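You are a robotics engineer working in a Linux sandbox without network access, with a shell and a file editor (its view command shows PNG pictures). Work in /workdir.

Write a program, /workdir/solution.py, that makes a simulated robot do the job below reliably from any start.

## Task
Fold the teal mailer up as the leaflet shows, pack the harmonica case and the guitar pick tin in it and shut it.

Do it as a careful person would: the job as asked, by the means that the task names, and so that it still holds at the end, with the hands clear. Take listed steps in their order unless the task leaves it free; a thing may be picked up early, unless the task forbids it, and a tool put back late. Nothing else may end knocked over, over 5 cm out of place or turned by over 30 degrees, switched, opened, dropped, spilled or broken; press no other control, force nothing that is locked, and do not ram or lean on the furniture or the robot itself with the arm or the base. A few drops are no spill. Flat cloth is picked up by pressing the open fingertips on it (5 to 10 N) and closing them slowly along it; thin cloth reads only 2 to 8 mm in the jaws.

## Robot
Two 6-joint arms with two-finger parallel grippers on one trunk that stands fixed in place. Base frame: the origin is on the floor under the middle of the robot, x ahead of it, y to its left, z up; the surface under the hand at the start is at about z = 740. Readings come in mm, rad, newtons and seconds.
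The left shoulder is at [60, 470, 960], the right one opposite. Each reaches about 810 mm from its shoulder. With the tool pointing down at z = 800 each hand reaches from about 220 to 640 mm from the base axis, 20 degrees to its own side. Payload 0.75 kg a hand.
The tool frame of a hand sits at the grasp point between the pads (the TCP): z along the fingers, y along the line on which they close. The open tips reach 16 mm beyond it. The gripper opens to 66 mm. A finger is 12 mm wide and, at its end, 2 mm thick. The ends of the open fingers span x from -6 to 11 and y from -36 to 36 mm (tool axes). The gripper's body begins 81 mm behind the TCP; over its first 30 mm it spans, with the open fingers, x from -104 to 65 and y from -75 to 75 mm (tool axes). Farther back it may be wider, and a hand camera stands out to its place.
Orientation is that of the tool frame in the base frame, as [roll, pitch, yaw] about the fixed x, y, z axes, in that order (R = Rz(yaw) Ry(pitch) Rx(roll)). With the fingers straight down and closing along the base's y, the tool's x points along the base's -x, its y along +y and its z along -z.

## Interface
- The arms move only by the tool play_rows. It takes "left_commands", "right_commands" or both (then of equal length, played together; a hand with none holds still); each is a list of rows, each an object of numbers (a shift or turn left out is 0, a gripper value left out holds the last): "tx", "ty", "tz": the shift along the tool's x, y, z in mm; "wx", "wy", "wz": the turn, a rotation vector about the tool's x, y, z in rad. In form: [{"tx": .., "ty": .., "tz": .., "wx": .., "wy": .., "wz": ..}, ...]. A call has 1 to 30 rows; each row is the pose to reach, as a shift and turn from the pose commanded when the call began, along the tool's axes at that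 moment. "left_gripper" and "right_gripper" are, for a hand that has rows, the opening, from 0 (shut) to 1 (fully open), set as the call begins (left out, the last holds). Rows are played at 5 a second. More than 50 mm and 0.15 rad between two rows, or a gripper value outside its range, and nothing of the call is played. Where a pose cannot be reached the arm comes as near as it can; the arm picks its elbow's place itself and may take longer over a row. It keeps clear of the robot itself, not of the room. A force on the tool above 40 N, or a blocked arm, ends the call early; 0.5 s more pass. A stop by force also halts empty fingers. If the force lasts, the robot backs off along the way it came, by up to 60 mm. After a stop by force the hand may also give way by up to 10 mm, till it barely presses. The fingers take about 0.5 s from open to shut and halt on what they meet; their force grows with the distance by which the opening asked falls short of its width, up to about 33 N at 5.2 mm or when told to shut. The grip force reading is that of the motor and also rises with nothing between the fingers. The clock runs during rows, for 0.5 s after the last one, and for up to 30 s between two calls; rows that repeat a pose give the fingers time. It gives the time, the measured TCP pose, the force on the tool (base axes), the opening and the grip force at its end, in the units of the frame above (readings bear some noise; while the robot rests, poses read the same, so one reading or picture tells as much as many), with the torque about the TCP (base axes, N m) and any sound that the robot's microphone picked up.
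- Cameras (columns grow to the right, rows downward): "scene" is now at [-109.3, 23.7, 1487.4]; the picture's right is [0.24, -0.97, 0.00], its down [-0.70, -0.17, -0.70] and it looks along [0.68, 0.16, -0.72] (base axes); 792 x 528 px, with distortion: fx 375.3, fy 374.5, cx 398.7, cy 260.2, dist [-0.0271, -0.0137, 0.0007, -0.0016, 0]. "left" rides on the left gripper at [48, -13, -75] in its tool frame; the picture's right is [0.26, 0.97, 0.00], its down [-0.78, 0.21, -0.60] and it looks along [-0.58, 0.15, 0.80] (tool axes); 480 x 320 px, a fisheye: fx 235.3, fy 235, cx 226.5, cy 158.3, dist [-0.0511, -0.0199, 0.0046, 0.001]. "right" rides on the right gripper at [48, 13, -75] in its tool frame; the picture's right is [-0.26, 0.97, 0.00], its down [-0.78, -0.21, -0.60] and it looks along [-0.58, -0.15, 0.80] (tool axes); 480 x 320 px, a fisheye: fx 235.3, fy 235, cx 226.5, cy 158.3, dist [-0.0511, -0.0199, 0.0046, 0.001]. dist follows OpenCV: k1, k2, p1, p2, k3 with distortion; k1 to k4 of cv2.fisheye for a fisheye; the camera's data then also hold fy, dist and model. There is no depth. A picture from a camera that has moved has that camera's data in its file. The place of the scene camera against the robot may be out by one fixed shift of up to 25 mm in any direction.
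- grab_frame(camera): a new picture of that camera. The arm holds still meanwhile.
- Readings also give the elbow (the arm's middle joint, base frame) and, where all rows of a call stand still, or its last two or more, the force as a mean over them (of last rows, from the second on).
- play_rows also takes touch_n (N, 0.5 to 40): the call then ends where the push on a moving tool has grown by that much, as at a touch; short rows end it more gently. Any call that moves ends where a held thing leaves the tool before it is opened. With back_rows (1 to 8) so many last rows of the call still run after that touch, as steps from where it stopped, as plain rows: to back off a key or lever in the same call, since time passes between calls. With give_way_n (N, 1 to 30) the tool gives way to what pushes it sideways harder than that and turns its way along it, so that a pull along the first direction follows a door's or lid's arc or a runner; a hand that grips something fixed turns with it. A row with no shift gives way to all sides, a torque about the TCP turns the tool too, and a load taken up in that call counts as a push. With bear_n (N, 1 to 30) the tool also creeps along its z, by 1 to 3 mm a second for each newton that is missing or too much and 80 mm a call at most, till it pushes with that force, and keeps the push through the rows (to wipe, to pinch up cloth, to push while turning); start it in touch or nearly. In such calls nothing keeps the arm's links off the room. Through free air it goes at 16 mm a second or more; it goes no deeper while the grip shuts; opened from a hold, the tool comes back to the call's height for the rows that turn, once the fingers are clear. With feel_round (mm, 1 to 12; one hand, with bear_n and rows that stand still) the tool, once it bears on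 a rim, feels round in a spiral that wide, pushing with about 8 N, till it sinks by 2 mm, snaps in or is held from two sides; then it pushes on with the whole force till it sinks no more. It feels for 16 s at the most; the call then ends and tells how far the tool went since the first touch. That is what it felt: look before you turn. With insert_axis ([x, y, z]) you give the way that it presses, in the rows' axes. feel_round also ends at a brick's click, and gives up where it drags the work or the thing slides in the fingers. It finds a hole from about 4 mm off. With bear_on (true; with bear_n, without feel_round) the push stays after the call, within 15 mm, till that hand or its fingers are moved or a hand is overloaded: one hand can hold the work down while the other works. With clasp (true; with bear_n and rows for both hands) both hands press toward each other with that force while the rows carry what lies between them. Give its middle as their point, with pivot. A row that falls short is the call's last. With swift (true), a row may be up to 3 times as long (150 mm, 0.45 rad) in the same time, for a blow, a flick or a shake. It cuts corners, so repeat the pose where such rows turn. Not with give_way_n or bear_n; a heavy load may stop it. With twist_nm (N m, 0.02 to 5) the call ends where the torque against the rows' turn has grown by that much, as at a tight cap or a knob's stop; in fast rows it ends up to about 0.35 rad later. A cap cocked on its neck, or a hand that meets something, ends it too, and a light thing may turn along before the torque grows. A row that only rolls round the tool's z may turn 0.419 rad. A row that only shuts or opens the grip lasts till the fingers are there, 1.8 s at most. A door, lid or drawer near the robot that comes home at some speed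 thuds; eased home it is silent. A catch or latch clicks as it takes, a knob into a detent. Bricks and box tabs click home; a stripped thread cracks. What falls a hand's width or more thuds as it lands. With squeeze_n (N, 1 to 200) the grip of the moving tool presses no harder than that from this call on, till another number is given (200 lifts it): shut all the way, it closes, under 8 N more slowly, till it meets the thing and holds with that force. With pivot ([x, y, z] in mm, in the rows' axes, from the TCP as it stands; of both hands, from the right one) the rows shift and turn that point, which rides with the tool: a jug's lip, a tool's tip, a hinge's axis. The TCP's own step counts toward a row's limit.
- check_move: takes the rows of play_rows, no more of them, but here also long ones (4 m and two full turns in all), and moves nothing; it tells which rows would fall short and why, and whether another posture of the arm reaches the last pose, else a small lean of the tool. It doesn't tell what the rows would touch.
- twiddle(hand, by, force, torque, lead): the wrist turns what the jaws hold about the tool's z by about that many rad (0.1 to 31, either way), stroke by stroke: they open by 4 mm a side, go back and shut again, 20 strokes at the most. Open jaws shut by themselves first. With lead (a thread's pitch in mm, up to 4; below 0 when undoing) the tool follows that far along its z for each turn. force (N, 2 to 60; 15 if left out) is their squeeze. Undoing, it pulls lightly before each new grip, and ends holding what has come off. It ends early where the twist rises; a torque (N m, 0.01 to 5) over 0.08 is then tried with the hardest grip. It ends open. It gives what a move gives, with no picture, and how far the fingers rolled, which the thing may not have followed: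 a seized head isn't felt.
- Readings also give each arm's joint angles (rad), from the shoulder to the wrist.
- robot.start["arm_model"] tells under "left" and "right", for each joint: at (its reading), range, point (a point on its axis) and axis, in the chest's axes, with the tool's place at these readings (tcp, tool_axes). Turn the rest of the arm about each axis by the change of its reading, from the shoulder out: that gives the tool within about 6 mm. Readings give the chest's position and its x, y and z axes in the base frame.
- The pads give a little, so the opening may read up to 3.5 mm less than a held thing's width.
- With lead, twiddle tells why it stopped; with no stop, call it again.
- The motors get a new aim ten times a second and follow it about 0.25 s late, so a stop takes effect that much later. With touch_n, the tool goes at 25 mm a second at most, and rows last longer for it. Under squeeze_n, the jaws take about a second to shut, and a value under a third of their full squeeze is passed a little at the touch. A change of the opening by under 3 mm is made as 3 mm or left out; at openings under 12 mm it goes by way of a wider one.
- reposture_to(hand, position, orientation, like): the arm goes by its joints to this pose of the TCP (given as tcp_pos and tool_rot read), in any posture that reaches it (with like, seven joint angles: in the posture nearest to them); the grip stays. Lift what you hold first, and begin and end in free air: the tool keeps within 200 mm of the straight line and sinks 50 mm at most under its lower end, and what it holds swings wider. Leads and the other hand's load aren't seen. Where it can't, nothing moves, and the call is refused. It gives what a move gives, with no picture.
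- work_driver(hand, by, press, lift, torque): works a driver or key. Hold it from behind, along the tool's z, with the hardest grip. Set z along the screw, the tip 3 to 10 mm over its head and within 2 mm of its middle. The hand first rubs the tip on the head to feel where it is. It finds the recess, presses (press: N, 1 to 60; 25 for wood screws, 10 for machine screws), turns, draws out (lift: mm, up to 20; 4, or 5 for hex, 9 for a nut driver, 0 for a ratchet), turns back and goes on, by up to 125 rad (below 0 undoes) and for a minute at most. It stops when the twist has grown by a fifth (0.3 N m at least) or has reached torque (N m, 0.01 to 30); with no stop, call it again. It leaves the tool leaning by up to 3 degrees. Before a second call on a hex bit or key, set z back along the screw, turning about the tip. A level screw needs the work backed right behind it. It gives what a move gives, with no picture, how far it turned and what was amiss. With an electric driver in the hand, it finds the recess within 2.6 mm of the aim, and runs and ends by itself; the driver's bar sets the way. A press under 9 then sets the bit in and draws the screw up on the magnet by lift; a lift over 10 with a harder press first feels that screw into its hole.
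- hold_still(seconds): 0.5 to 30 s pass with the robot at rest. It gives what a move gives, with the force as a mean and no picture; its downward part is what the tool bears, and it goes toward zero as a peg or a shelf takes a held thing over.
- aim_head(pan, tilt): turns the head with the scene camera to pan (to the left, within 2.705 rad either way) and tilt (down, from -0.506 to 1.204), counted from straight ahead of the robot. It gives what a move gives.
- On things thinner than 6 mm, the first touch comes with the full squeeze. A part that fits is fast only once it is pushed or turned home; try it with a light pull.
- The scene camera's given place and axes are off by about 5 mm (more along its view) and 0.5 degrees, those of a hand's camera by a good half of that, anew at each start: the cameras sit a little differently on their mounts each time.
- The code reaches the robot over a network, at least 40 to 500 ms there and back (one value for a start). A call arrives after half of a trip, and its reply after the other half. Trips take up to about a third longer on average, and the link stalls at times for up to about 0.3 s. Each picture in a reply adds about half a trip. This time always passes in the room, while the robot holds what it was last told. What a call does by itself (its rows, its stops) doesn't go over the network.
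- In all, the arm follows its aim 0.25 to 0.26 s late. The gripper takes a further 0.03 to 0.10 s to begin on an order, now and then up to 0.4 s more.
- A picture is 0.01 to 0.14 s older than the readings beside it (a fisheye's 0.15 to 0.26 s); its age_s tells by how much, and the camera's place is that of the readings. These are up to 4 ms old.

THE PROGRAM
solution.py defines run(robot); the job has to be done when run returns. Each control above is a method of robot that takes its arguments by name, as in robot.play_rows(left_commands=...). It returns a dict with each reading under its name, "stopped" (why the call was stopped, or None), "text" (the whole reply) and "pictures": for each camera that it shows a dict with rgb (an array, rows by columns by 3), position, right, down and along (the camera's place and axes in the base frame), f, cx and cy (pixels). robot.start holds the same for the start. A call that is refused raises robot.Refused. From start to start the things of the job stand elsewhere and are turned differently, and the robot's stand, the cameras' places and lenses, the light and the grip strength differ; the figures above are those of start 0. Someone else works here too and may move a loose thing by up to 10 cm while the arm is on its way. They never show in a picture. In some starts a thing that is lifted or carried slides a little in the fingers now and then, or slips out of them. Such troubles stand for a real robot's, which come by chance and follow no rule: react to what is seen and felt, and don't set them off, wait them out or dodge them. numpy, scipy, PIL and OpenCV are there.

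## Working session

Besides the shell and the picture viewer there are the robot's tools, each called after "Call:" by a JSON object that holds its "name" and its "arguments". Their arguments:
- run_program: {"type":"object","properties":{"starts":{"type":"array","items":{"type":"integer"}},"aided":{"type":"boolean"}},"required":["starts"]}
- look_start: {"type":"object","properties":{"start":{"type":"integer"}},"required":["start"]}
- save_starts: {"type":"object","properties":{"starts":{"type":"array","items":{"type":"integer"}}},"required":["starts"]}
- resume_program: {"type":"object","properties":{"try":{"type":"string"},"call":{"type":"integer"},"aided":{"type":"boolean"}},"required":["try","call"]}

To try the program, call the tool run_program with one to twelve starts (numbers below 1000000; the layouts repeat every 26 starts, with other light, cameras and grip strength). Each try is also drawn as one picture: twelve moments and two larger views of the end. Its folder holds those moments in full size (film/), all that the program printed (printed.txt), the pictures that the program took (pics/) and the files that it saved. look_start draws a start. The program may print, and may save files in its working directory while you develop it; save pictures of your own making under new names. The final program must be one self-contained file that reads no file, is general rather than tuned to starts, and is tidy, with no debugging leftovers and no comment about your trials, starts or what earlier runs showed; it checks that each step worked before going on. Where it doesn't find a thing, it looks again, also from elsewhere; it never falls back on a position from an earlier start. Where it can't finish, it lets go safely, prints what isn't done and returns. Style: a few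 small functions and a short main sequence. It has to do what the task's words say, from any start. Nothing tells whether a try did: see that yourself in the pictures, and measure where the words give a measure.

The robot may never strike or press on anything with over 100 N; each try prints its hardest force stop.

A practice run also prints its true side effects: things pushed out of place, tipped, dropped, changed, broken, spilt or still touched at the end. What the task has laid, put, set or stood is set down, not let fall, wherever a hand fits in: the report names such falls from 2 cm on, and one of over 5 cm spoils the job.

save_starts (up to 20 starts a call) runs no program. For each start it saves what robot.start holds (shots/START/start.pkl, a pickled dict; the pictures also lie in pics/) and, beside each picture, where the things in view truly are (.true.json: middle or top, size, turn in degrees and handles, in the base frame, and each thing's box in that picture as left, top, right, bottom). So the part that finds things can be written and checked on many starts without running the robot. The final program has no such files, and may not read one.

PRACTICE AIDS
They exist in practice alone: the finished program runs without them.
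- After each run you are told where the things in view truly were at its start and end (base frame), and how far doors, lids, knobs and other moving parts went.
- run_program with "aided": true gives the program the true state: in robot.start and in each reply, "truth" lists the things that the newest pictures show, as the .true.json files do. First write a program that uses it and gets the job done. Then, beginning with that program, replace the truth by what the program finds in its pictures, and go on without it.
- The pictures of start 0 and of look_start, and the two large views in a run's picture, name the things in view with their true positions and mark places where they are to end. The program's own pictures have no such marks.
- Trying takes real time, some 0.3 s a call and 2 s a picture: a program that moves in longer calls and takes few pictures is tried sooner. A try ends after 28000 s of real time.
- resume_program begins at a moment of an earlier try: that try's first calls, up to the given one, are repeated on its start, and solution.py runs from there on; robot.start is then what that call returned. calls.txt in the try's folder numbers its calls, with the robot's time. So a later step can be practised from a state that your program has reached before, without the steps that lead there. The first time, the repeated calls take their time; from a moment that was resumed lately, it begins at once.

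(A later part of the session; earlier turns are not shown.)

```bash
cd /workdir && cat f/a_kin.py f/b_model.py f/d_arms.py
```

```text
"""Fold the teal mailer, pack the harmonica case and the pick tin, and shut it."""
import cv2
import numpy as np
from scipy.spatial.transform import Rotation

# ---------------------------------------------------------------- geometry (mm)

SIDE = {"left": 1, "right": -1}
OTHER = {"left": "right", "right": "left"}
TABLE = 740.0


def turn(vector):
    return cv2.Rodrigues(np.asarray(vector, float))[0]


def about(axis, angle):
    return turn(angle * np.eye(3)["xyz".index(axis)])


def pose(R=np.eye(3), p=(0, 0, 0)):
    T = np.eye(4)
    T[:3, :3], T[:3, 3] = R, p
    return T


def on_table(x, y, yaw):
    return pose(about("z", yaw), [x, y, TABLE])


def inv(T):
    return pose(T[:3, :3].T, -T[:3, :3].T @ T[:3, 3])


def apply(T, points):
    return np.asarray(points, float) @ T[:3, :3].T + T[:3, 3]


def raised(T, height):
    return pose(p=[0, 0, height]) @ T


def unit(v):
    return v / (np.linalg.norm(v, axis=-1, keepdims=True) + 1e-9)


def twist(A, B):
    """The shift and rotation vector from A to B, along A's axes."""
    D = inv(A) @ B
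    return np.r_[D[:3, 3], Rotation.from_matrix(D[:3, :3]).as_rotvec()]


def moved(T, by):
    return T @ pose(turn(by[3:]), by[:3])


def sind(degrees):
    return np.sin(np.radians(degrees))


def cosd(degrees):
    return np.cos(np.radians(degrees))


def steps(start, end, size=5):
    return np.linspace(start, end, int(abs(end - start) / size) + 2)[1:]


# ---------------------------------------------------------------- arm kinematics

SHOULDER = np.array([60.0, 470.0, 960.0])
UPPER_ARM, UPPER_BEND, FOREARM, HAND = 305.94, 0.1974, 300.0, 199.7
JOINT_RANGE = np.array([[-3.05, -1.81, 0.04, -3.05, -1.83, -3.05], [3.05, 1.22, 3.10, 3.05, 2.19, 3.05]])
TOOL_ON_WRIST = about("y", np.pi / 2)
EASY_WRIST = np.array([0, 0, 0, 0, 0.6, 0])
TIP = np.array([3.0, 0, 16])


def forward(s, q):
    """Tool pose, and the places of shoulder, elbow and wrist, for the arm on side s."""
    shoulder = SHOULDER * [1, s, 1]
    R = about("z", -s * q[0])
    elbow = shoulder + UPPER_ARM * R @ [np.sin(q[1] + UPPER_BEND), 0, np.cos(q[1] + UPPER_BEND)]
    R = R @ about("y", q[1] + q[2] - np.pi / 2)
    wrist = elbow + FOREARM * R[:, 0]
    R = R @ about("x", -s * q[3]) @ about("y", q[4]) @ about("x", -s * q[5])
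    return pose(R @ TOOL_ON_WRIST, wrist + HAND * R[:, 0]), shoulder, elbow, wrist


def inverse(s, T, near):
    """The joint angles closest to `near` that put the tool at T, or None."""
    d = T[:3, 3] - HAND * T[:3, 2] - SHOULDER * [1, s, 1]
    reach = np.linalg.norm(d)
    if not 120 < reach < UPPER_ARM + FOREARM - 1:
        return None
    azimuth = np.arctan2(d[1], d[0])
    lean = np.arccos(d[2] / reach) - np.arccos((UPPER_ARM**2 + reach**2 - FOREARM**2) / (2 * UPPER_ARM * reach))
    bend = np.arccos((reach**2 - UPPER_ARM**2 - FOREARM**2) / (2 * UPPER_ARM * FOREARM))
    M = (about("z", azimuth) @ about("y", lean + bend - np.pi / 2)).T @ T[:3, :3] @ TOOL_ON_WRIST.T
    postures = [np.array([-s * azimuth, lean - UPPER_BEND, bend + UPPER_BEND,
                          -s * np.arctan2(flip * M[1, 0], -flip * M[2, 0]), flip * np.arccos(np.clip(M[0, 0], -1, 1)),
                          -s * np.arctan2(flip * M[0, 1], flip * M[0, 2])]) for flip in (1, -1)]
    q = min(postures, key=lambda q: np.abs(q - near).sum())
    return q if (JOINT_RANGE[0] < q).all() and (q < JOINT_RANGE[1]).all() else None


def jacobian(s, q, point):
    """How a point of the tool moves with each joint."""
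    T, shoulder, elbow, wrist = forward(s, q)
    across, fore = about("z", -s * q[0])[:, 1], unit(wrist - elbow)
    axes = [[0, 0, -s], across, across, -s * fore, turn(-s * q[3] * fore) @ across, -s * T[:3, 2]]
    return np.cross(axes, apply(T, point) - np.array([shoulder, shoulder, elbow, wrist, wrist, wrist])).T


# ---------------------------------------------------------------- the mailer
# Its frame lies under the middle of the base: u toward the lid, v to the left, z up.
# Crease angles are in degrees, 0 on the flat blank, positive toward the inside.

MID = 1.5  # half the card's thickness


def blank_panels():
    """For each panel: the panel it hangs on, its direction from the crease, the crease's distance, its outline."""
    def whole(half):
        return half + [(u, -v) for u, v in half[::-1]]

    panels = {"base": (None, (0, 0), 0, whole([(-54, 88.3), (54, 88.3)])),
              "front": ("base", (-1, 0), 54, whole([(-107, 4), (-118, 11), (-118, 85), (-54, 85)])),
              "back": ("base", (1, 0), 54, whole([(54, 85), (119, 85)])),
              "lid": ("back", (1, 0), 119, whole([(119, 77), (223.4, 77)])),
              "flap": ("lid", (1, 0), 223.4, whole([(223.4, 72.1), (264, 72.1), (276.5, 66.5), (282, 55)]))}
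    ear = [(57.5, 85), (57.5, 134), (101.3, 134), (115.2, 110), (116.4, 85)]
    for hand, s in SIDE.items():
        for name, parent, crease, outline in (
                ("outer", "base", 88.3, [(-55.2, 88.3), (-55.2, 153.3), (55.2, 153.3), (55.2, 88.3)]),
                ("top", hand + " outer", 153.3, [(-51, 153.3), (-50.7, 160), (50.7, 160), (51, 153.3)]),
                ("inner", hand + " top", 160, [(-50.7, 160), (-48, 223.2), (48, 223.2), (50.7, 160)]),
                ("back ear", "back", 85, ear),
                ("front ear", "front", 85, [(-u, v) for u, v in ear[::-1]]),
                ("wing", "lid", 77, [(122, 77), (123.3, 86.7), (140, 112.7), (166, 132.4), (198.7, 132.4), (217.5, 77)])):
            panels[f"{hand} {name}"] = (parent, (0, s), crease, [(u, s * v) for u, v in outline[::s]])
    return panels


PANELS = blank_panels()
NAMES = list(PANELS)


def folded(angles):
    """For each panel, the move from its place in the flat blank to its place at these crease angles."""
    frames = {"base": np.eye(4)}
    for name in NAMES[1:]:
        parent, (du, dv), crease, _ = PANELS[name]
        R = turn(np.radians(angles.get(name, 0)) * np.array([dv, -du, 0]))
        pivot = np.array([du * crease, dv * crease, MID])
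        frames[name] = frames[parent] @ pose(R, pivot - R @ pivot)
    return frames


class Outline:
    """Sample points along the panels' borders, and which of them show as edges of the teal."""

    def __init__(self):
        self.map = np.full((600, 600), 255, np.uint8)
        rows = []
        for index, name in enumerate(NAMES):
            corners = np.array(PANELS[name][3], float)
            cv2.fillPoly(self.map, [np.round(corners + 300).astype(np.int32)], index)
            for a, b in zip(corners, np.roll(corners, -1, 0)):
                count, (du, dv) = max(1, int(np.linalg.norm(b - a) / 6)), unit(b - a)
                rows += [[*(a + (b - a) * (k + 0.5) / count), MID, -dv, du, 0, index] for k in range(count)]
        rows = np.array(rows)
        self.points, self.outward, self.panel = rows[:, :3], rows[:, 3:6], rows[:, 6].astype(int)
        self.cut = self.panel_at(self.points + 2.5 * self.outward) == 255

    def panel_at(self, points):
        cells = np.clip(points[..., :2] + 300.5, 0, 599).astype(int)
        return self.map[cells[..., 1], cells[..., 0]]

    def place(self, frames, which, points):
        """Where these samples are once their panels are folded."""
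        T = np.array(list(frames.values()))[self.panel[which]]
        return np.einsum("nij,nj->ni", T[:, :3, :3], points) + T[:, :3, 3]

    def depth(self, frames, eye, rays):
        """How far each ray goes until it meets card."""
        nearest = np.full(len(rays), np.inf)
        for index, T in enumerate(frames.values()):
            start, along = apply(inv(T), eye), rays @ T[:3, :3]
            t = (MID - start[2]) / (along[:, 2] + 1e-9)
            hit = (t > 0) & (self.panel_at(start + t[:, None] * along) == index)
            nearest[hit] = np.minimum(nearest[hit], t[hit])
        return nearest

    def seen_from(self, frames, eye):
        """The samples where teal ends against the room or a brown cut edge: index, point, outward way."""
        sight = self.points - np.array([apply(inv(T), eye) for T in frames.values()])[self.panel]
        away = unit(np.cross(np.cross(self.outward, [0, 0, 1]), sight))
        away *= np.sign((away * self.outward).sum(1))[:, None]
        points = self.points + MID * np.where(self.cut[:, None], -np.sign(sight) * [0, 0, 1], away)
        rays, past = (self.place(frames, slice(None), points + gap * away) - eye for gap in (0, 6))
        shown = self.depth(frames, eye, unit(rays)) > np.linalg.norm(rays, axis=1) - 4
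        against_room = np.isinf(self.depth(frames, eye, unit(past))) & (np.abs(unit(sight)[:, 2]) > 0.1)
        brown = self.cut & ((unit(sight) * self.outward).sum(1) < -0.3)
        which = np.flatnonzero(shown & (against_room | brown))
        return which, points[which], away[which]


OUTLINE = Outline()

# ---------------------------------------------------------------- moving

JOINT_STIFFNESS = np.array([55, 290, 230, 60, 110, 20]) * 1e3  # N mm per rad


class Mishap(Exception):
    """A step didn't go as planned."""


def lean(ahead=0, outward=0, spin=0):
    """A tool pointing down, spun, and with its body leaning ahead and to its own side (degrees)."""
    return turn(np.radians([-outward, ahead, 0])) @ about("z", np.radians(spin)) @ np.diag([-1.0, 1, -1])


def spot(point, R, across=0):
    """The tool pose with the fingertip that is `across` mm outward of the jaws' middle at this point."""
    return pose(R, point - R @ (TIP + [0, across, 0]))


HOME = spot([330, 225, 140], lean(-10, 45, -10))
ROOM = on_table(0, 0, 0)


class Arm:
    """Where one arm truly is, and the commands that bring its soft, sticky joints to an aim."""

    def __init__(self, name, reply):
        self.name, self.s = name, SIDE[name]
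        self.mirror = np.diag([1, self.s, 1, 1])
        self.offsets, self.way, self.trim = np.zeros(6), np.zeros(6), np.zeros((2, 6))
        self.read(reply)
        self.reset()

    def read(self, reply):
        self.measured = pose(Rotation.from_euler("xyz", reply[self.name + "_tool_rot"]).as_matrix(),
                             reply[self.name + "_tcp_pos"])
        rounded = np.delete(reply[self.name + "_joint angles"], 2)
        exact = inverse(self.s, self.measured, rounded)
        self.joints = self.offsets + (rounded if exact is None or np.abs(exact - rounded).max() > 0.02 else exact)
        self.tool, self.width = forward(self.s, self.joints)[0], reply[self.name + "_width"]

    def relax(self):
        self.aim, self.planned = self.tool, self.joints

    def reset(self):
        self.relax()
        self.command, self.push = self.measured, np.zeros(3)

    def posture(self, T, near):
        q = inverse(self.s, T, near)
        if q is None:
            raise Mishap(f"the {self.name} hand can't reach {T[:3, 3].round()}")
        return q

    def command_for(self, T, push):
        """The next command on the way through T, ahead of it by the joints' sag, friction and the push (N)."""
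        q = self.posture(T, self.planned)
        _, shoulder, elbow, wrist = forward(self.s, q)
        out = about("z", -self.s * q[0])[:, 0]
        load = -jacobian(self.s, q, [-20, 0, -100])[2]
        load[1:3] += np.array([0.3 * (elbow - shoulder) + 0.8 * (wrist - shoulder), 0.8 * (wrist - elbow)]) @ out
        sag = load * [0, 19.5, 12, 40, 40, 0] * 1e-6
        friction = np.array([3.2, 3.5 + 0.012 * load[1], 6.5, 4.4, 4.2, 4.4]) * 1e-3
        turning = np.abs(q - self.planned) > np.array([1, 1, 1.5, 3, 2, 4]) * 1e-3
        self.way = np.where(turning, np.sign(q - self.planned), self.way)
        self.aim, self.push, self.planned = T, push, np.where(turning, q, self.planned)
        lead = self.way * (friction - self.trim[1]) - sag - self.trim[0] + push @ jacobian(self.s, q, TIP) / JOINT_STIFFNESS
        return forward(self.s, q - self.offsets + lead)[0]

    def learn(self):
        """Trim the commands by what a move through free air has left over."""
        error = np.clip(self.joints - self.planned, -0.005, 0.005)
        self.trim += 0.2 * np.array([error, error * self.way])
        self.planned = self.joints


class Hand:
    """One hand, or both as mirror images. Poses and pushes are in the mailer's frame, with v to the hand's own side."""

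    def __init__(self, job, *arms):
        self.job, self.arms, self.arm, self.name = job, arms, arms[0], arms[0].name

    def named(self, panel):
        return panel if panel in PANELS else f"{self.name} {panel}"

    def angle(self, panel):
        return self.job.angles[self.named(panel)]

    def panel(self, panel, changes=()):
        """A panel's frame, as last seen but for these changed crease angles."""
        angles = {**self.job.angles, **{self.named(name): changes[name] for name in changes}}
        return self.arm.mirror @ folded(angles)[self.named(panel)] @ self.arm.mirror

    def to_base(self, arm, T, frame=None):
        return (self.job.frame if frame is None else frame) @ arm.mirror @ T @ arm.mirror

    def tip(self, across=0):
        return apply(self.arm.mirror @ inv(self.job.frame) @ self.arm.tool @ self.arm.mirror, TIP + [0, across, 0])

    def pushes(self, push):
        return {arm: push @ (self.job.frame @ arm.mirror)[:3, :3].T for arm in self.arms}

    def swing(self, goal, frame=None):
        """Go there by the joints, through free air."""
        for arm in self.arms:
            self.job.swing(arm, self.to_base(arm, goal, frame))

    def home(self):
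        self.swing(HOME, ROOM)
        if min(arm.width for arm in self.arms) < 60:
            self.grip(66)

    def go(self, *goals, push=(0, 0, 0), **options):
        """Go through the goals on straight lines, while the push changes evenly to this one."""
        self.job.go({arm: [self.to_base(arm, T) for T in goals] for arm in self.arms}, self.pushes(push), **options)

    def follow(self, path, pushes):
        self.job.play({arm: [self.to_base(arm, T) for T in path] for arm in self.arms}, self.pushes(pushes))

    def stay(self, push=(0, 0, 0), **options):
        self.job.go({arm: [arm.aim] for arm in self.arms}, self.pushes(push), step=5, **options)

    def relax(self):
        """Take the place where the hand has come to rest as its aim."""
        for arm in self.arms:
            arm.relax()

    def insist(self, limit=8):
        """Push harder, up to the limit (N), while a fingertip lags behind its aim."""
        for _ in range(3):
            pushes = {}
            for arm in self.arms:
                lag, J = apply(arm.aim, TIP) - apply(arm.tool, TIP), jacobian(arm.s, arm.joints, TIP)
                push = arm.push + 0.8 * np.linalg.solve(J / JOINT_STIFFNESS @ J.T, lag)
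                if np.linalg.norm(lag) > 3:
                    pushes[arm] = push * min(1, limit / np.linalg.norm(push))
            if pushes:
                self.job.go({arm: [arm.aim] for arm in pushes}, pushes, step=5, wait=1)

    def grip(self, width, squeeze=200):
        self.job.send({arm: [arm.command] for arm in self.arms}, width, squeeze_n=squeeze)

    def back_off(self, distance):
        self.job.go({arm: [arm.aim @ pose(p=[0, 0, -distance])] for arm in self.arms})


class Job:
    """The robot, and what is known of the mailer."""

    def __init__(self, robot):
        self.robot = robot
        self.arms = {name: Arm(name, robot.start) for name in SIDE}
        self.hands = {name: Hand(self, arm) for name, arm in self.arms.items()}
        self.both = Hand(self, *self.arms.values())
        self.camera_errors = dict.fromkeys(["scene", *SIDE], np.zeros(6))
        self.place, self.angles = np.zeros(3), dict.fromkeys(NAMES[1:], 0.0)
        self.holder = self.held_at = None

    @property
    def frame(self):
        return on_table(*self.place)

    def take(self, reply):
        for arm in self.arms.values():
            arm.read(reply)
            if reply["stopped"]:
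                arm.reset()
        if reply["stopped"]:
            raise Mishap(reply["stopped"])

    def send(self, commands, grip=None, **options):
        for arm, poses in commands.items():
            options[arm.name + "_commands"] = [dict(zip(("tx", "ty", "tz", "wx", "wy", "wz"), twist(arm.command, T).tolist()))
                                               for T in poses]
            if grip is not None:
                options[arm.name + "_gripper"] = grip / 66
        reply = self.robot.play_rows(**options)
        for arm, poses in commands.items():
            arm.command = poses[-1]
        self.take(reply)

    def play(self, paths, pushes, grip=None):
        """Play each arm's path, a pose to a row, with a push for each row or one for all."""
        commands = {arm: list(map(arm.command_for, path, np.broadcast_to(pushes[arm], (len(path), 3))))
                    for arm, path in paths.items()}
        for first in range(0, max(map(len, paths.values())), 30):
            self.send({arm: poses[first:first + 30] for arm, poses in commands.items()}, grip)

    def go(self, goals, pushes=None, step=30, wait=0, grip=None):
        """Move the arms through their goals at `step` mm a row; long steps are for free air."""
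        paths = {arm: [arm.aim] for arm in goals}
        for stage in zip(*goals.values()):
            legs = np.array([twist(path[-1], goal) for path, goal in zip(paths.values(), stage)])
            rows = 1 + int((np.linalg.norm(legs.reshape(-1, 2, 3), axis=2) / [step, 0.1]).max())
            for path, leg in zip(paths.values(), legs):
                path += [moved(path[-1], leg * (k + 1) / rows) for k in range(rows)]
        paths = {arm: path[1:] + path[-1:] * wait for arm, path in paths.items()}
        self.play(paths, {arm: np.linspace(arm.push, pushes[arm] if pushes else 0, len(path) + 1)[1:]
                          for arm, path in paths.items()}, grip)
        if step >= 20:
            for arm in goals:
                arm.learn()

    def swing(self, arm, goal):
        """Reposture to the goal; where that is refused, to a pose above it, and go down from there."""
        if np.abs(goal - arm.aim).max() < 1e-6:
            return
        aim = arm.aim
        for lift in (0, 40, 90):
            q = arm.posture(raised(goal, lift), EASY_WRIST)
            arm.way, arm.planned = np.sign(q - arm.joints), q
            T = arm.command_for(raised(goal, lift), np.zeros(3))
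            try:
                reply = self.robot.reposture_to(hand=arm.name, position=T[:3, 3].tolist(), like=np.insert(q, 2, 0).tolist(),
                                                orientation=Rotation.from_matrix(T[:3, :3]).as_euler("xyz").tolist())
            except self.robot.Refused:
                arm.aim, arm.planned = aim, arm.joints
                continue
            arm.command = T
            self.take(reply)
            arm.planned = arm.joints
            return self.go({arm: [goal]}) if lift else None
        raise Mishap(f"the {arm.name} arm finds no way to {goal[:3, 3].round()}")

    def wait(self, seconds):
        self.take(self.robot.hold_still(seconds=seconds))

    def view(self, camera):
        view = View(self.robot.grab_frame(camera=camera)["pictures"][camera])
        if camera in SIDE:
            view.place = self.arms[camera].tool @ inv(self.arms[camera].measured) @ view.place
        view.place = moved(view.place, self.camera_errors[camera])
        return view

    def look(self, *doubtful):
        """See where the mailer is and how it is folded; the doubtful creases may be at any angle."""
        views = [self.view(camera) for camera in self.camera_errors if camera != self.holder]
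        for lost in (False, True):
            place = search_mailer(views[0], self.angles, self.place[2]) if lost else self.place
            place, angles = track_mailer(views, place, self.angles, doubtful)
            confirmed, contradicted = support(views, place, angles)
            if confirmed > 30 + 2 * contradicted:
                self.place, self.angles = place, angles
                return
        raise Mishap("the mailer isn't seen as expected")

    def safe_height(self, name):
        """The height above the mailer from which this hand clears its side on the way home."""
        return 190 if self.angles[name + " outer"] > 20 and self.angles[name + " inner"] < 60 else 110

    def hold(self, name, point, R, push=(0, 0, -16)):
        """Press the mailer down at this point with a hand's shut fingers, and keep it so."""
        if self.holder == name and np.allclose(point, self.held_at):
            return
        self.let_go()
        hand, before, T = self.hands[name], self.place, spot(point, R)
        hand.grip(0)
        hand.swing(raised(T, self.safe_height(name) - point[2]))
        hand.go(raised(T, 9))
        hand.go(raised(T, -1), step=5)
        hand.relax()
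        hand.stay(push, wait=2)
        self.holder, self.held_at = name, point
        self.look()
        if (np.abs(self.place - before) > [15, 15, 0.12]).any():
            raise Mishap("the mailer has moved")

    def let_go(self):
        if self.holder:
            hand, self.holder = self.hands[self.holder], None
            hand.stay(wait=1)
            hand.back_off(self.safe_height(hand.name) - self.held_at[2])
            hand.home()

    def withdraw(self):
        """Let go of everything and bring the hands home."""
        for name, hand in self.hands.items():
            if name != self.holder and np.abs(hand.arm.tool - hand.to_base(hand.arm, HOME, ROOM)).max() > 25:
                hand.relax()
                hand.grip(min(66, hand.arm.width + 10))
                hand.back_off(90)
            if name != self.holder:
                hand.home()
        self.let_go()
```

```bash
cd /workdir && cat f/e_steps.py
```

```text
# ---------------------------------------------------------------- getting ready

WORK_X = 412  # where the mailer is folded: within reach, and clear of the robot's base plate
PLATE_X = 185
PARKING = np.array([335, 425])
SURVEY = [(340, 240, 90, 30, 30, -80), (340, 90, 130, -10, -20, -120), (420, 50, 110, -40, -10, 10),
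          (350, 30, 190, 30, 70, 80), (380, 300, 160, -20, 50, 120)]


def survey(job):
    """Look at the flat blank from several sides, to learn its place and the errors of arms and cameras."""
    job.robot.aim_head(pan=0.0, tilt=0.95)
    job.both.home()
    before, shots = search_mailer(job.view("scene"), {}, 0), []
    for name, hand in job.hands.items():
        for T in [spot(s[:3], lean(*s[3:])) for s in SURVEY] + [HOME]:
            hand.swing(T, ROOM)
            shots.append((name, hand.arm.joints, job.view(name)))
    scene = job.view("scene")
    place = search_mailer(scene, {}, 0)
    if (np.abs(place - before) > [7, 7, 0.05]).any():
        raise Mishap("the mailer has moved")
    place, offsets, errors = fit_robot(scene, shots, place)
    scene.place = moved(scene.place, errors["scene"])
    if support([scene], place, {}) @ [1, -3] < 80:
        raise Mishap("no flat mailer is seen")
    job.place, job.camera_errors = place, errors
    for name, arm in job.arms.items():
        arm.offsets = offsets[name]
    job.wait(0.5)
    job.both.relax()


def locate(hand, item):
    """The item's place, as the head sees it, or else a hand from above its side of the table."""
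    job = hand.job
    place = find_item(job.view("scene"), item)
    for seeker in (hand, job.hands[OTHER[hand.name]]):
        for T in (spot([300, 380, 170], lean(20, 0, -20)), spot([370, 300, 170], lean(0, 0, -20))):
            if place is None:
                seeker.swing(T, ROOM)
                place = find_item(job.view(seeker.name), item)
                seeker.home()
    if place is None:
        raise Mishap(f"the {item} isn't seen")
    return place


def grasp_pose(arm, place, height):
    """The most upright grasp across the item that is in reach and keeps the hand's body off the base plate."""
    body = [(18, 75, -85), (18, -75, -85), (-27, 75, -85), (-27, -75, -85), (60, 0, -80), (-104, 0, -110)]
    grasps = []
    for spin in (0, 180):
        for tilt in range(-40, 41, 10):
            T = on_table(*place) @ spot([0, 0, height], lean(tilt, 0, spin))
            q = inverse(arm.s, T, EASY_WRIST)
            if q is not None and inverse(arm.s, raised(T, 110), q) is not None:
                crowding = max(0, PLATE_X + 45 - apply(T, body)[:, 0].min())
                grasps.append((abs(tilt) + 2 * crowding + 5 * abs(q[5] + 0.5), T))
    if not grasps:
        raise Mishap(f"the {arm.name} hand can't reach the item")
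    return min(grasps, key=lambda grasp: grasp[0])[1]


def pick(hand, item):
    """Take hold of the item where it lies. Gives the tool's pose in the item's frame."""
    job, arm, (_, width, height) = hand.job, hand.arm, ITEMS[item][1]
    place = locate(hand, item)
    hand.grip(66)
    for _ in range(3):
        job.swing(arm, raised(grasp_pose(arm, place, height - 11), 70))
        guess, place = place, find_item(job.view(hand.name), item)
        if place is None:
            hand.home()
            place = locate(hand, item)
        if np.linalg.norm((place - guess)[:2]) < 15:
            break
    T = grasp_pose(arm, place, height - 11)
    if (np.abs(twist(arm.aim, raised(T, 70))) > [20] * 3 + [0.3] * 3).any():
        job.swing(arm, raised(T, 70))
    job.go({arm: [raised(T, 22)]})
    job.go({arm: [T]}, step=10)
    hand.grip(0, squeeze=20)
    if abs(arm.width - width) > 5:
        raise Mishap(f"the {item} isn't in the fingers")
    held = inv(on_table(*place)) @ arm.tool
    return pose(p=[0, -apply(held, TIP)[1], 0]) @ held


def park(hand, item):
    """Carry the item, just above the table, to where the hands won't sweep."""
    job, arm = hand.job, hand.arm
    if np.linalg.norm(locate(hand, item)[:2] - PARKING * [1, arm.s]) < 40:
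        return
    pick(hand, item)
    start = arm.aim
    end = pose(p=[*(PARKING * [1, arm.s] - apply(start, TIP)[:2]), 0]) @ start
    job.go({arm: [raised(start, 16), raised(end, 16)]}, step=15)
    job.go({arm: [raised(end, 2)]}, step=5)
    hand.grip(66)
    job.go({arm: [raised(end, 90)]})
    hand.home()
    if np.linalg.norm(locate(hand, item)[:2] - PARKING * [1, arm.s]) > 40:
        raise Mishap(f"the {item} isn't where it was put")


def slide(job, goal):
    """Slide the mailer to the goal (x, y, yaw) under two fingertips."""
    def over(arm, place, height=0):
        x, y, z = apply(on_table(*place), contacts[arm])
        R = lean(np.interp(x, [300, 400], [8, -14]), 12, -25)
        return arm.mirror @ spot([x, arm.s * y, z + height], R) @ arm.mirror

    job.let_go()
    lying = [(0, 125)] + [(u, 108) for u, wall in ((-85, "front"), (85, "back")) if job.angles[wall] < 10]
    contacts = {arm: min(([u, arm.s * v, 3] for u, v in lying), key=lambda p: abs(apply(job.frame, p)[0] - 360) + 0.6 * abs(p[0]))
                for arm in job.arms.values()}
    for arm in contacts:
        job.swing(arm, over(arm, job.place, 60))
    job.go({arm: [over(arm, job.place, 9)] for arm in contacts}, grip=0)
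    job.go({arm: [over(arm, job.place, -1)] for arm in contacts}, step=4)
    job.both.relax()
    contacts = {arm: apply(inv(job.frame) @ arm.tool, TIP) for arm in contacts}
    path = np.linspace(job.place, goal, 3 + int(np.linalg.norm((goal - job.place) * [1, 1, 200]) / 10))
    tips = {arm: np.array([apply(on_table(*place), point) for place in path]) for arm, point in contacts.items()}
    job.play({arm: [over(arm, place) for place in path] for arm in contacts},
             {arm: 2 * unit(np.diff(tips[arm], axis=0, prepend=tips[arm][:1])) - [0, 0, 5] for arm in contacts})
    job.place = goal
    job.both.insist()
    job.both.stay(wait=1)
    job.both.back_off(60)
    job.both.home()
    job.look()


def square(job, x=WORK_X, slack=1.0):
    """Have the mailer lie straight, this far ahead."""
    for _ in range(4):
        if (np.abs(job.place - [x, 0, 0]) < slack * np.array([11, 25, 0.07])).all():
            return
        slide(job, np.array([x, 0.0, 0.0]))
    raise Mishap("the mailer doesn't slide")


# ---------------------------------------------------------------- folding
# A crease that is held bent for some seconds keeps about this share of the bend, so walls are bent well past upright.

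KEPT = 0.575


def spring(panel, angle, rest):
    """The moment (N mm) that holds a crease at this angle."""
    _, (du, _), _, outline = PANELS[panel]
    return 0.042 * np.ptp(outline, axis=0)[abs(du)] * max(0, angle - max(rest, 0.52 * angle - 2))


def bend(hand, panel, start, peak, point, tool, across=0, seconds=4):
    """Push a panel round its crease to the peak angle, hold it there and ease it back.

    point(angle) is where the fingertip bears on the panel; tool(angle, panel's axes) is how the tool is turned.
    """
    _, (du, dv), crease, _ = PANELS[hand.named(panel)]

    def sweep(angles, rest):
        frames = [hand.panel(panel, {panel: a}) for a in angles]
        hand.follow([spot(apply(M, point(a)), tool(a, M[:3, :3]), across) for a, M in zip(angles, frames)],
                    [M[:3, 2] * spring(hand.named(panel), a, rest) / (np.dot(point(a), [du, abs(dv), 0]) - crease)
                     for a, M in zip(angles, frames)])

    sweep(steps(start, peak), hand.angle(panel))
    rest = hand.job.angles[hand.named(panel)] = max(hand.angle(panel), KEPT * peak)
    hand.job.wait(seconds)
    sweep(steps(peak, rest - 14), rest)


def flick(hand, panel, edge, creases, peak, force):
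    """Lift a flat panel's free edge by friction: bear on it with a fingertip and follow its arc."""
    def frame(angle):
        return hand.panel(panel, {**dict.fromkeys(NAMES[1:], 0), **dict.fromkeys(creases, angle / len(creases))})

    def at(angle, out=0, z=0):
        return spot(apply(frame(angle), edge + [0, out, z]) + found, lean(0, 8), 33)

    found, angles = 0, [1, 3, 7, *steps(7, peak, 8)]
    hand.swing(at(0, 4, 45))
    hand.go(at(0, 4, 10), grip=66)
    hand.go(at(0, 4, -0.7), step=4)
    hand.relax()
    found = (hand.tip(33) - edge) * [1, 0, 1]
    hand.go(at(0), push=[0, -force, -1], step=10, wait=2)
    hand.relax()
    found = hand.tip(33) - edge
    hand.follow([at(a) for a in angles], [-force * frame(a)[:3, 1] for a in angles])
    hand.go(at(peak, 15, 0.5), step=16)


def get_under(hand, panel, u, v, creases, peak, force):
    """Slip the outer fingertip under the flat panel whose edge is at (u, v)."""
    def at(out, z, tilt):
        return spot([u, v + out, z], lean(0, tilt), 33)

    for tries in range(3):
        if tries != 1 or sum(map(hand.angle, creases)) < 7:
            flick(hand, panel, np.array([u, v, 0]), creases, peak, force)
        hand.go(at(8, 22, 35), at(6, 8, 52))
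        hand.go(at(6, 2.5, 54), step=4)
        hand.go(at(-20, 3, 58), push=[0, -1.5, 0.5], step=6)
        if (hand.tip(33)[1:] < [v - 8, 5]).all():
            return
        hand.go(at(6, 3, 52), at(20, 25, 45), step=15)
        hand.job.look()
    raise Mishap(f"the finger doesn't get under the {hand.named(panel)}")


def raise_wall(hand, wall, peak):
    """Lift the front or back wall off the table by way of its ear, and pinch the ear straight again."""
    def at(angle, width=66):
        M = hand.panel(wall, {wall: angle})
        point = [d * np.interp(angle, [4, 30], [100, 108]), np.interp(angle, [4, 20], [90, 72]), 0]
        swivel = -d * np.interp(angle, [10, 45], [0, 29 - 9 * d])
        return M @ spot(point, about("z", np.radians(swivel)) @ lean(0, np.interp(angle, [4, 40, 60, 80], [58, 86, 86, 96])), width / 2)

    def push(angle):
        return hand.panel(wall, {wall: angle})[:3, 2] * spring(wall, angle, 0) / 54

    job, d, ear = hand.job, PANELS[wall][1][0], hand.named(wall + " ear")
    get_under(hand, ear, 88 * d, 134, [ear], 36, 6)
    hand.go(at(4), push=[0, -1.5, 1], step=7)
    angles = steps(4, peak - 12)
    hand.follow(list(map(at, angles)), list(map(push, angles)))
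    for width in (44, 22, 0):
        hand.go(at(peak - width / 6, width), push=0.8 * push(peak), step=15, grip=width)
    job.angles.update({wall: KEPT * peak, ear: 3})
    job.wait(3)
    hand.grip(66)
    hand.go(*map(at, steps(peak - 30, KEPT * peak - 12)), step=15)
    hand.back_off(75)
    hand.home()
    job.look(wall, ear)


def expect(job, panel, low, high):
    if not low <= job.angles[panel] <= high:
        raise Mishap(f"the {panel} stands at {job.angles[panel]:.0f} degrees")


def fold_back(job):
    """Lift the back wall, then bend it over by the lid, which stays upright and so ends leaning back."""
    def pinch(back, lid, v=66):
        M = hand.panel("lid", {"back": back, "lid": lid})
        return M @ spot([174, v, MID], about("z", -0.24) @ lean(0, np.interp(back, [35, 62], [72, 90])))

    def drive(backs, lids, back_rest, lid_rest):
        hand.follow(list(map(pinch, backs, lids)),
                    [hand.panel("back", {"back": a})[:3, 2] * (spring("back", a, back_rest) + spring("lid", -b, -lid_rest)) / 65
                     for a, b in zip(backs, lids)])

    hand = job.hands["left"]
    if job.angles["back"] < 30:
        square(job, np.clip(free_depth(job.view("scene")) - 300, 322, WORK_X))
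        crowded = job.place[0] < 365
        job.hold("right", [-22 if crowded else 0, 20, 3], lean(-3, 15, -45) if crowded else lean(-20, 15, 0))
        raise_wall(hand, "back", 82)
        expect(job, "back", 30, 95)
    square(job, WORK_X - 4, slack=1.1)
    job.hold("right", [-25, 20, 3], lean(-31, 22, 25))
    back, lid = job.angles["back"], job.angles["lid"]
    hand.swing(pinch(back, lid, 165))
    hand.go(pinch(back, lid), pinch(max(back, 62), lid), step=15, grip=66)
    hand.grip(0)
    if not 1 < hand.arm.width < 7:
        raise Mishap("the lid isn't in the fingers")
    backs = np.r_[steps(max(back, 62), 150), steps(150, 160, 2.5)]
    drive(backs, np.minimum(lid, 74 - backs), back, lid)
    job.angles.update({"back": 86, "lid": -47, "left back ear": -42, "right back ear": -42})
    job.wait(5)
    backs = steps(160, 93)
    drive(backs, np.interp(backs, [93, 160], [-48, -86]), 93, -48)
    hand.grip(40)
    hand.back_off(100)
    hand.home()
    job.look("left back ear", "right back ear")
    expect(job, "back", 76, 97)


def fold_front(job):
    """Lift the front wall, then bend it over with the shut fingers."""
    def point(angle):
        return [-110, 41, np.interp(angle, [45, 80], [-6, 0])]

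    def tool(angle, _=None):
        return lean(*(np.interp(angle, [40, 140], ends) for ends in ((-18, -43), (11, 25), (-17, -29))))

    hand = job.hands["left"]
    square(job, slack=1.3)
    if job.angles["front"] < 30:
        job.hold("right", [0, 25, 3], lean(-8, 14, 10))
        raise_wall(hand, "front", 92)
        expect(job, "front", 30, 95)
    job.hold("right", [31, 45, 3], lean(-18, 2), push=[-2, 0, -16])
    start = job.angles["front"] - 12
    T = spot(apply(hand.panel("front", {"front": start}), point(start + 12)), tool(start + 12))
    hand.swing(T @ pose(p=[0, 0, -70]))
    hand.go(T, step=20, grip=0)
    bend(hand, "front", start, 146, point, tool, seconds=5)
    job.angles.update({"left front ear": -37, "right front ear": -37})
    hand.back_off(70)
    hand.home()
    job.look("left front ear", "right front ear")
    expect(job, "front", 78, 100)


def fold_ear(hand, wall):
    """Sweep an ear round with one finger and crimp it flat against its wall, which the other finger backs."""
    def at(out, inward, width, rise=5, roll=12 * (wall == "back")):
        R = about("y", np.radians(roll)) @ about("z", -0.47 * d) @ lean(0, 90, 90 - 90 * d)
        return M @ spot([d * (75 + rise), 85 + out, MID + inward], R, -d * width / 2)

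    def push(angle):
        return M[:3, :3] @ [0, -sind(angle), cosd(angle)] * spring(ear, angle, start) / 50

    job, ear, d = hand.job, hand.named(wall + " ear"), PANELS[wall][1][0]
    square(job, slack=1.5)
    steady(hand)
    M, start = hand.panel(wall), job.angles[ear]
    behind = 48 * sind(min(start, 0)) - 20
    hand.swing(at(85, behind, 0, 25))
    hand.go(at(26, behind, 0, 4), step=20, grip=0)
    hand.go(at(28, behind / 2 - 10, 0, 2), at(33, -20, 0, 0), push=0.7 * push(0), step=10)
    hand.grip(50)
    angles = steps(8, 80, 9)
    hand.follow([at(38 * cosd(a), 38 * sind(a), 50, min(7, a / 5)) for a in angles], [push(a) + [0, 0, 1.5] for a in angles])
    hand.insist()
    hand.go(at(-10, 40, 50), push=push(100), step=7)
    hand.grip(36)
    hand.go(at(-20, 35, 36), at(-30, 36, 36), push=push(135) * [0.3, 0.6, 0], step=7)
    for width in (26, 16):
        hand.go(at(-30, width - 2, width), step=9, grip=width)
    hand.go(at(-29, 5, 6, roll=0), step=9, wait=12, grip=0)
    job.angles[ear] = 100
    for width in (14, 22, 30, 38):
        hand.go(at(-29, width + 1, width), step=9, grip=width)
    hand.go(at(-15, 41, 40), at(20, 41, 40), at(70, 41, 40, 25), step=12)
    hand.home()
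    job.look(ear)
    expect(job, ear, 85, 120)


def steady(hand):
    """Have the other hand hold the mailer down in the middle."""
    hand.job.hold(OTHER[hand.name], [0, 15, 3], lean(-14, 10, 6))


def raise_side(hand):
    """Lift a side's long flap off the table, so that it stays about half way up."""
    job = hand.job
    if hand.angle("outer") > 35:
        return
    steady(hand)
    get_under(hand, "inner", 0, 224, ["top", "inner"], 68, 5)
    angles = steps(2, 90, 4)
    frames = [hand.panel("inner", {"outer": a, "top": 12 + a / 10, "inner": 12}) for a in angles]
    path = [spot(apply(M, [0, np.interp(a, [2, 30], [195, 168]), 0]), lean(0, np.interp(a, [0, 15, 90], [52, 60, 70])), 33)
            for a, M in zip(angles, frames)]
    hand.follow(path, [M[:3, 2] * spring("left outer", a, 0) / 80 for a, M in zip(angles, frames)])
    job.angles.update({hand.named("outer"): 50, hand.named("top"): 14, hand.named("inner"): 6})
    job.wait(3)
    hand.follow(path[:-16:-1], np.zeros(3))
    hand.back_off(70)
    hand.home()
    job.look(hand.named("outer"))
    expect(job, hand.named("outer"), 35, 80)


def fold_sides(job):
    """With both hands, stand the outer walls up, turn the inner walls in over the ears and click their tabs home."""
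    def at(v, z, tilt, width):
        return spot([-8, v, z], lean(-8, tilt), width / 2)

    hands = job.both
    job.let_go()
    job.look()
    hands.grip(55)
    hands.swing(at(225, 60, 65, 55))
    hands.go(at(200, 42, 65, 55))
    hands.go(at(140, 42, 65, 55), at(98, 48, 60, 55), push=[0, -3, 0], step=12)
    hands.go(at(95, 48, 15, 55), push=[0, -2, -4], step=12)
    hands.go(at(95, 38, 15, 55), push=[0, -2, -4], step=6)
    hands.go(at(95, 38, 12, 32), push=[0, -2, -4], step=6, wait=1, grip=32)
    hands.go(at(93, 20, 8, 32), push=[0, -2, -3], step=6)
    hands.go(at(89, 20, 4, 10), push=[0, -1, -1], step=6, wait=5, grip=0)
    job.angles.update({f"{name} {panel}": 90 for name in SIDE for panel in ("outer", "top", "inner", "front ear", "back ear")})
    hands.stay(wait=3, grip=30)
    hands.back_off(90)
    hands.home()
    job.look("left inner", "right inner")


def drive_flap(hand, peak, rest):
    """Pinch the tuck flap from the side, bring lid and flap to the peak angles, and let them go at their rest angles."""
    def pinch(angles, v=55):
        return hand.panel("flap", dict(zip(("lid", "flap"), angles))) @ spot([266, v, MID], lean(0, 90, 180))

    job = hand.job
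    start = job.angles["lid"], job.angles["flap"]
    hand.swing(pinch(start, 150))
    hand.grip(30)
    hand.go(pinch(start), step=20)
    hand.grip(0)
    if not 1 < hand.arm.width < 7:
        raise Mishap("the tuck flap isn't in the fingers")
    hand.go(*map(pinch, np.linspace(start, peak, 20)), step=15)
    hand.insist()
    job.angles["lid"], job.angles["flap"] = rest
    job.wait(4)
    hand.go(*map(pinch, np.linspace(peak, rest, 10)), step=15)
    hand.grip(22)
    hand.back_off(95)
    hand.home()
    job.look("lid", "flap")


def fold_flap(hand):
    steady(hand)
    lid = hand.angle("lid")
    drive_flap(hand, (lid - 15, 106), (lid, 56))
    expect(hand.job, "flap", 42, 75)


def fold_wing(hand):
    """Bend a lid wing forward with the finger that is behind it."""
    point, R, start = [166, 112, 0], hand.panel("lid")[:3, :3] @ lean(0, 86), hand.angle("wing")
    steady(hand)
    T = spot(apply(hand.panel("wing"), [166, 112, -14]), R, 33)
    hand.swing(T @ pose(p=[0, 0, -50]))
    hand.grip(66)
    hand.go(T, step=20)
    bend(hand, "wing", start, 102, lambda angle: point, lambda angle, axes: R, 33)
    hand.back_off(70)
    hand.home()
    hand.job.look(hand.named("wing"))
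    expect(hand.job, hand.named("wing"), 40, 80)


# ---------------------------------------------------------------- packing and shutting
# The items lie side by side. The tin goes in at the middle and is pushed to the front; the harmonica case
# goes in behind it, tilted to keep the fingers off the back wall. For each: (u, v) of its front edge, and the tilt.

BEDS = {"guitar pick tin": (-19, -32, 0), "harmonica case": (8, 15, -22)}


def look_inside(hand, item):
    """The item's place (u, v, yaw) in the mailer, or None."""
    hand.swing(spot([0, 25, 125], lean(0, 35, -90)))
    hand.grip(66)
    place = find_item(hand.job.view(hand.name), item, TABLE + 3)
    if place is not None:
        place = np.r_[apply(inv(hand.job.frame), [*place[:2], TABLE])[:2], place[2] - hand.job.place[2]]
        return place if (np.abs(place[:2]) < [40, 65]).all() else None


def pack(hand, item):
    job, arm, (u, v, tilt), width = hand.job, hand.arm, BEDS[item], ITEMS[item][1][1]
    job.let_go()
    held = pick(hand, item)
    bed = pose(about("y", np.radians(tilt)), [u, v, 5]) @ pose(p=[width / 2, 0, 0])
    T = max((bed @ pose(about("z", yaw)) @ held for yaw in (np.pi / 2, -np.pi / 2)), key=lambda T: arm.s * T[1, 0])
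    job.go({arm: [raised(arm.aim, 20), job.frame @ pose(p=[0, 220 * arm.s, 22]) @ T]}, step=20)
    job.look()
    job.go({arm: [raised(arm.aim, 62), job.frame @ pose(p=[tilt, 0, 82]) @ T, job.frame @ pose(p=[tilt / 4, 0, 25]) @ T]}, step=20)
    job.go({arm: [job.frame @ T]}, step=7)
    hand.grip(width + 9)
    hand.back_off(90)
    if look_inside(hand, item) is None:
        raise Mishap(f"the {item} isn't seen in the mailer")
    hand.home()
    job.look()


def push_forward(hand, item):
    """Push the item toward the front wall, leaving room for the tuck flap."""
    width, R = ITEMS[item][1][1], lean(-16, 5)
    u, v, _ = look_inside(hand, item)
    behind = spot([u + width / 2 + 12, hand.arm.s * v, 11], R)
    hand.swing(behind @ pose(p=[0, 0, -90]))
    hand.grip(30)
    hand.go(behind, step=20)
    hand.go(spot([width - 35, hand.arm.s * v, 11], R), step=5)
    hand.go(behind, behind @ pose(p=[0, 0, -90]))
    print(look_inside(hand, item))
    hand.home()
    hand.job.look()


def tuck_wings(job):
    """Stand the lid up, then squeeze both wings in and bring the lid down by them until they are inside."""
    def press(lid, wing, gap=0):
        M = hands.panel("wing", {"lid": lid, "wing": wing})
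        return spot(apply(M, [193, 107, -gap]), lean(0, np.interp(lid, [0, 40], [80, 62])))

    def push(lid, wing):
        return hands.panel("wing", {"lid": lid, "wing": wing})[:3, 2] * spring("left wing", wing, rest) / 30

    hands = job.both
    if job.angles["lid"] < -15:
        job.hold("right", [-35, 82, 68], lean(-5, 58))
        drive_flap(job.hands["left"], (22, job.angles["flap"] + 12), (2, job.angles["flap"]))
        expect(job, "lid", -15, 30)
    job.let_go()
    job.look()
    lid, rest = job.angles["lid"], min(job.angles["left wing"], job.angles["right wing"])
    hands.swing(pose(p=[0, 50, 0]) @ press(lid, rest, 8))
    hands.go(press(lid, rest, 8), step=20, grip=0)
    path = [(lid, wing) for wing in steps(rest - 10, 106, 7)] + [(a, 106) for a in steps(lid, 60, 4)]
    hands.follow([press(*angles) for angles in path], [push(a, wing) - [0, 0, 1.5 * (a > lid)] for a, wing in path])
    job.angles.update({"lid": 55, "left wing": 88, "right wing": 88})
    job.wait(1.5)
    hands.go(press(60, 88, 10), step=7)
    hands.back_off(70)
    hands.home()
    job.look("lid", "left wing", "right wing")
    expect(job, "lid", 40, 70)


def tuck_flap(job):
    """Hold the mailer by the lid's hinge, push the flap in behind the front wall and lower the lid by it."""
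    def point(lid, flap, gap=0):
        return apply(hand.panel("flap", {"lid": lid, "flap": flap}), [255, 5, -gap])

    def push(lid, flap):
        return unit(hinge - point(lid, flap)) * spring("flap", flap, rest) / 32 / sind(flap)

    hand, R = job.hands["left"], lean(-40, 22, -25)
    job.hold("right", apply(hand.panel("lid"), [130, 10, 0]), lean(-3, 30, 0), push=[-1, 0, -10])
    lid, rest, hinge = job.angles["lid"], job.angles["flap"], apply(hand.panel("lid"), [119, 5, 0])
    hand.swing(spot(point(lid, rest, 50), R))
    hand.go(spot(point(lid, rest, 10), R), step=20)
    path = list(np.linspace((lid, rest), (50, 120), 14))
    hand.follow([spot(point(*angles, 2), R) for angles in path], [push(*angles) for angles in path])
    hand.insist(14)
    hand.go(spot(point(59, 117, 2), R), spot(point(68, 108, 2), R), push=push(68, 108) - [0, 0, 2], step=5)
    job.angles.update(lid=66, flap=104)
    hand.go(spot(point(68, 102, 12), R), step=6)
    hand.back_off(50)
    hand.home()
    job.let_go()
    job.look("lid", "flap")
    expect(job, "flap", 92, 115)


def press_lid(job):
    hand, R = job.hands["left"], lean(-15, 12, -25)
    angles = steps(job.angles["lid"] - 10, 90, 3)
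    path = [spot(apply(hand.panel("lid", {"lid": a}), [207, 0, 0]), R) for a in angles]
    hand.swing(raised(path[0], 30))
    hand.follow(path, [[0, 0, -min(7, k)] for k in range(len(path))])
    hand.stay([0, 0, -17], wait=3)
    job.angles.update(lid=90, flap=90)
    job.wait(4)
    hand.stay(wait=1)
    hand.back_off(70)
    hand.home()
    job.look("lid")
    expect(job, "lid", 84, 100)
```

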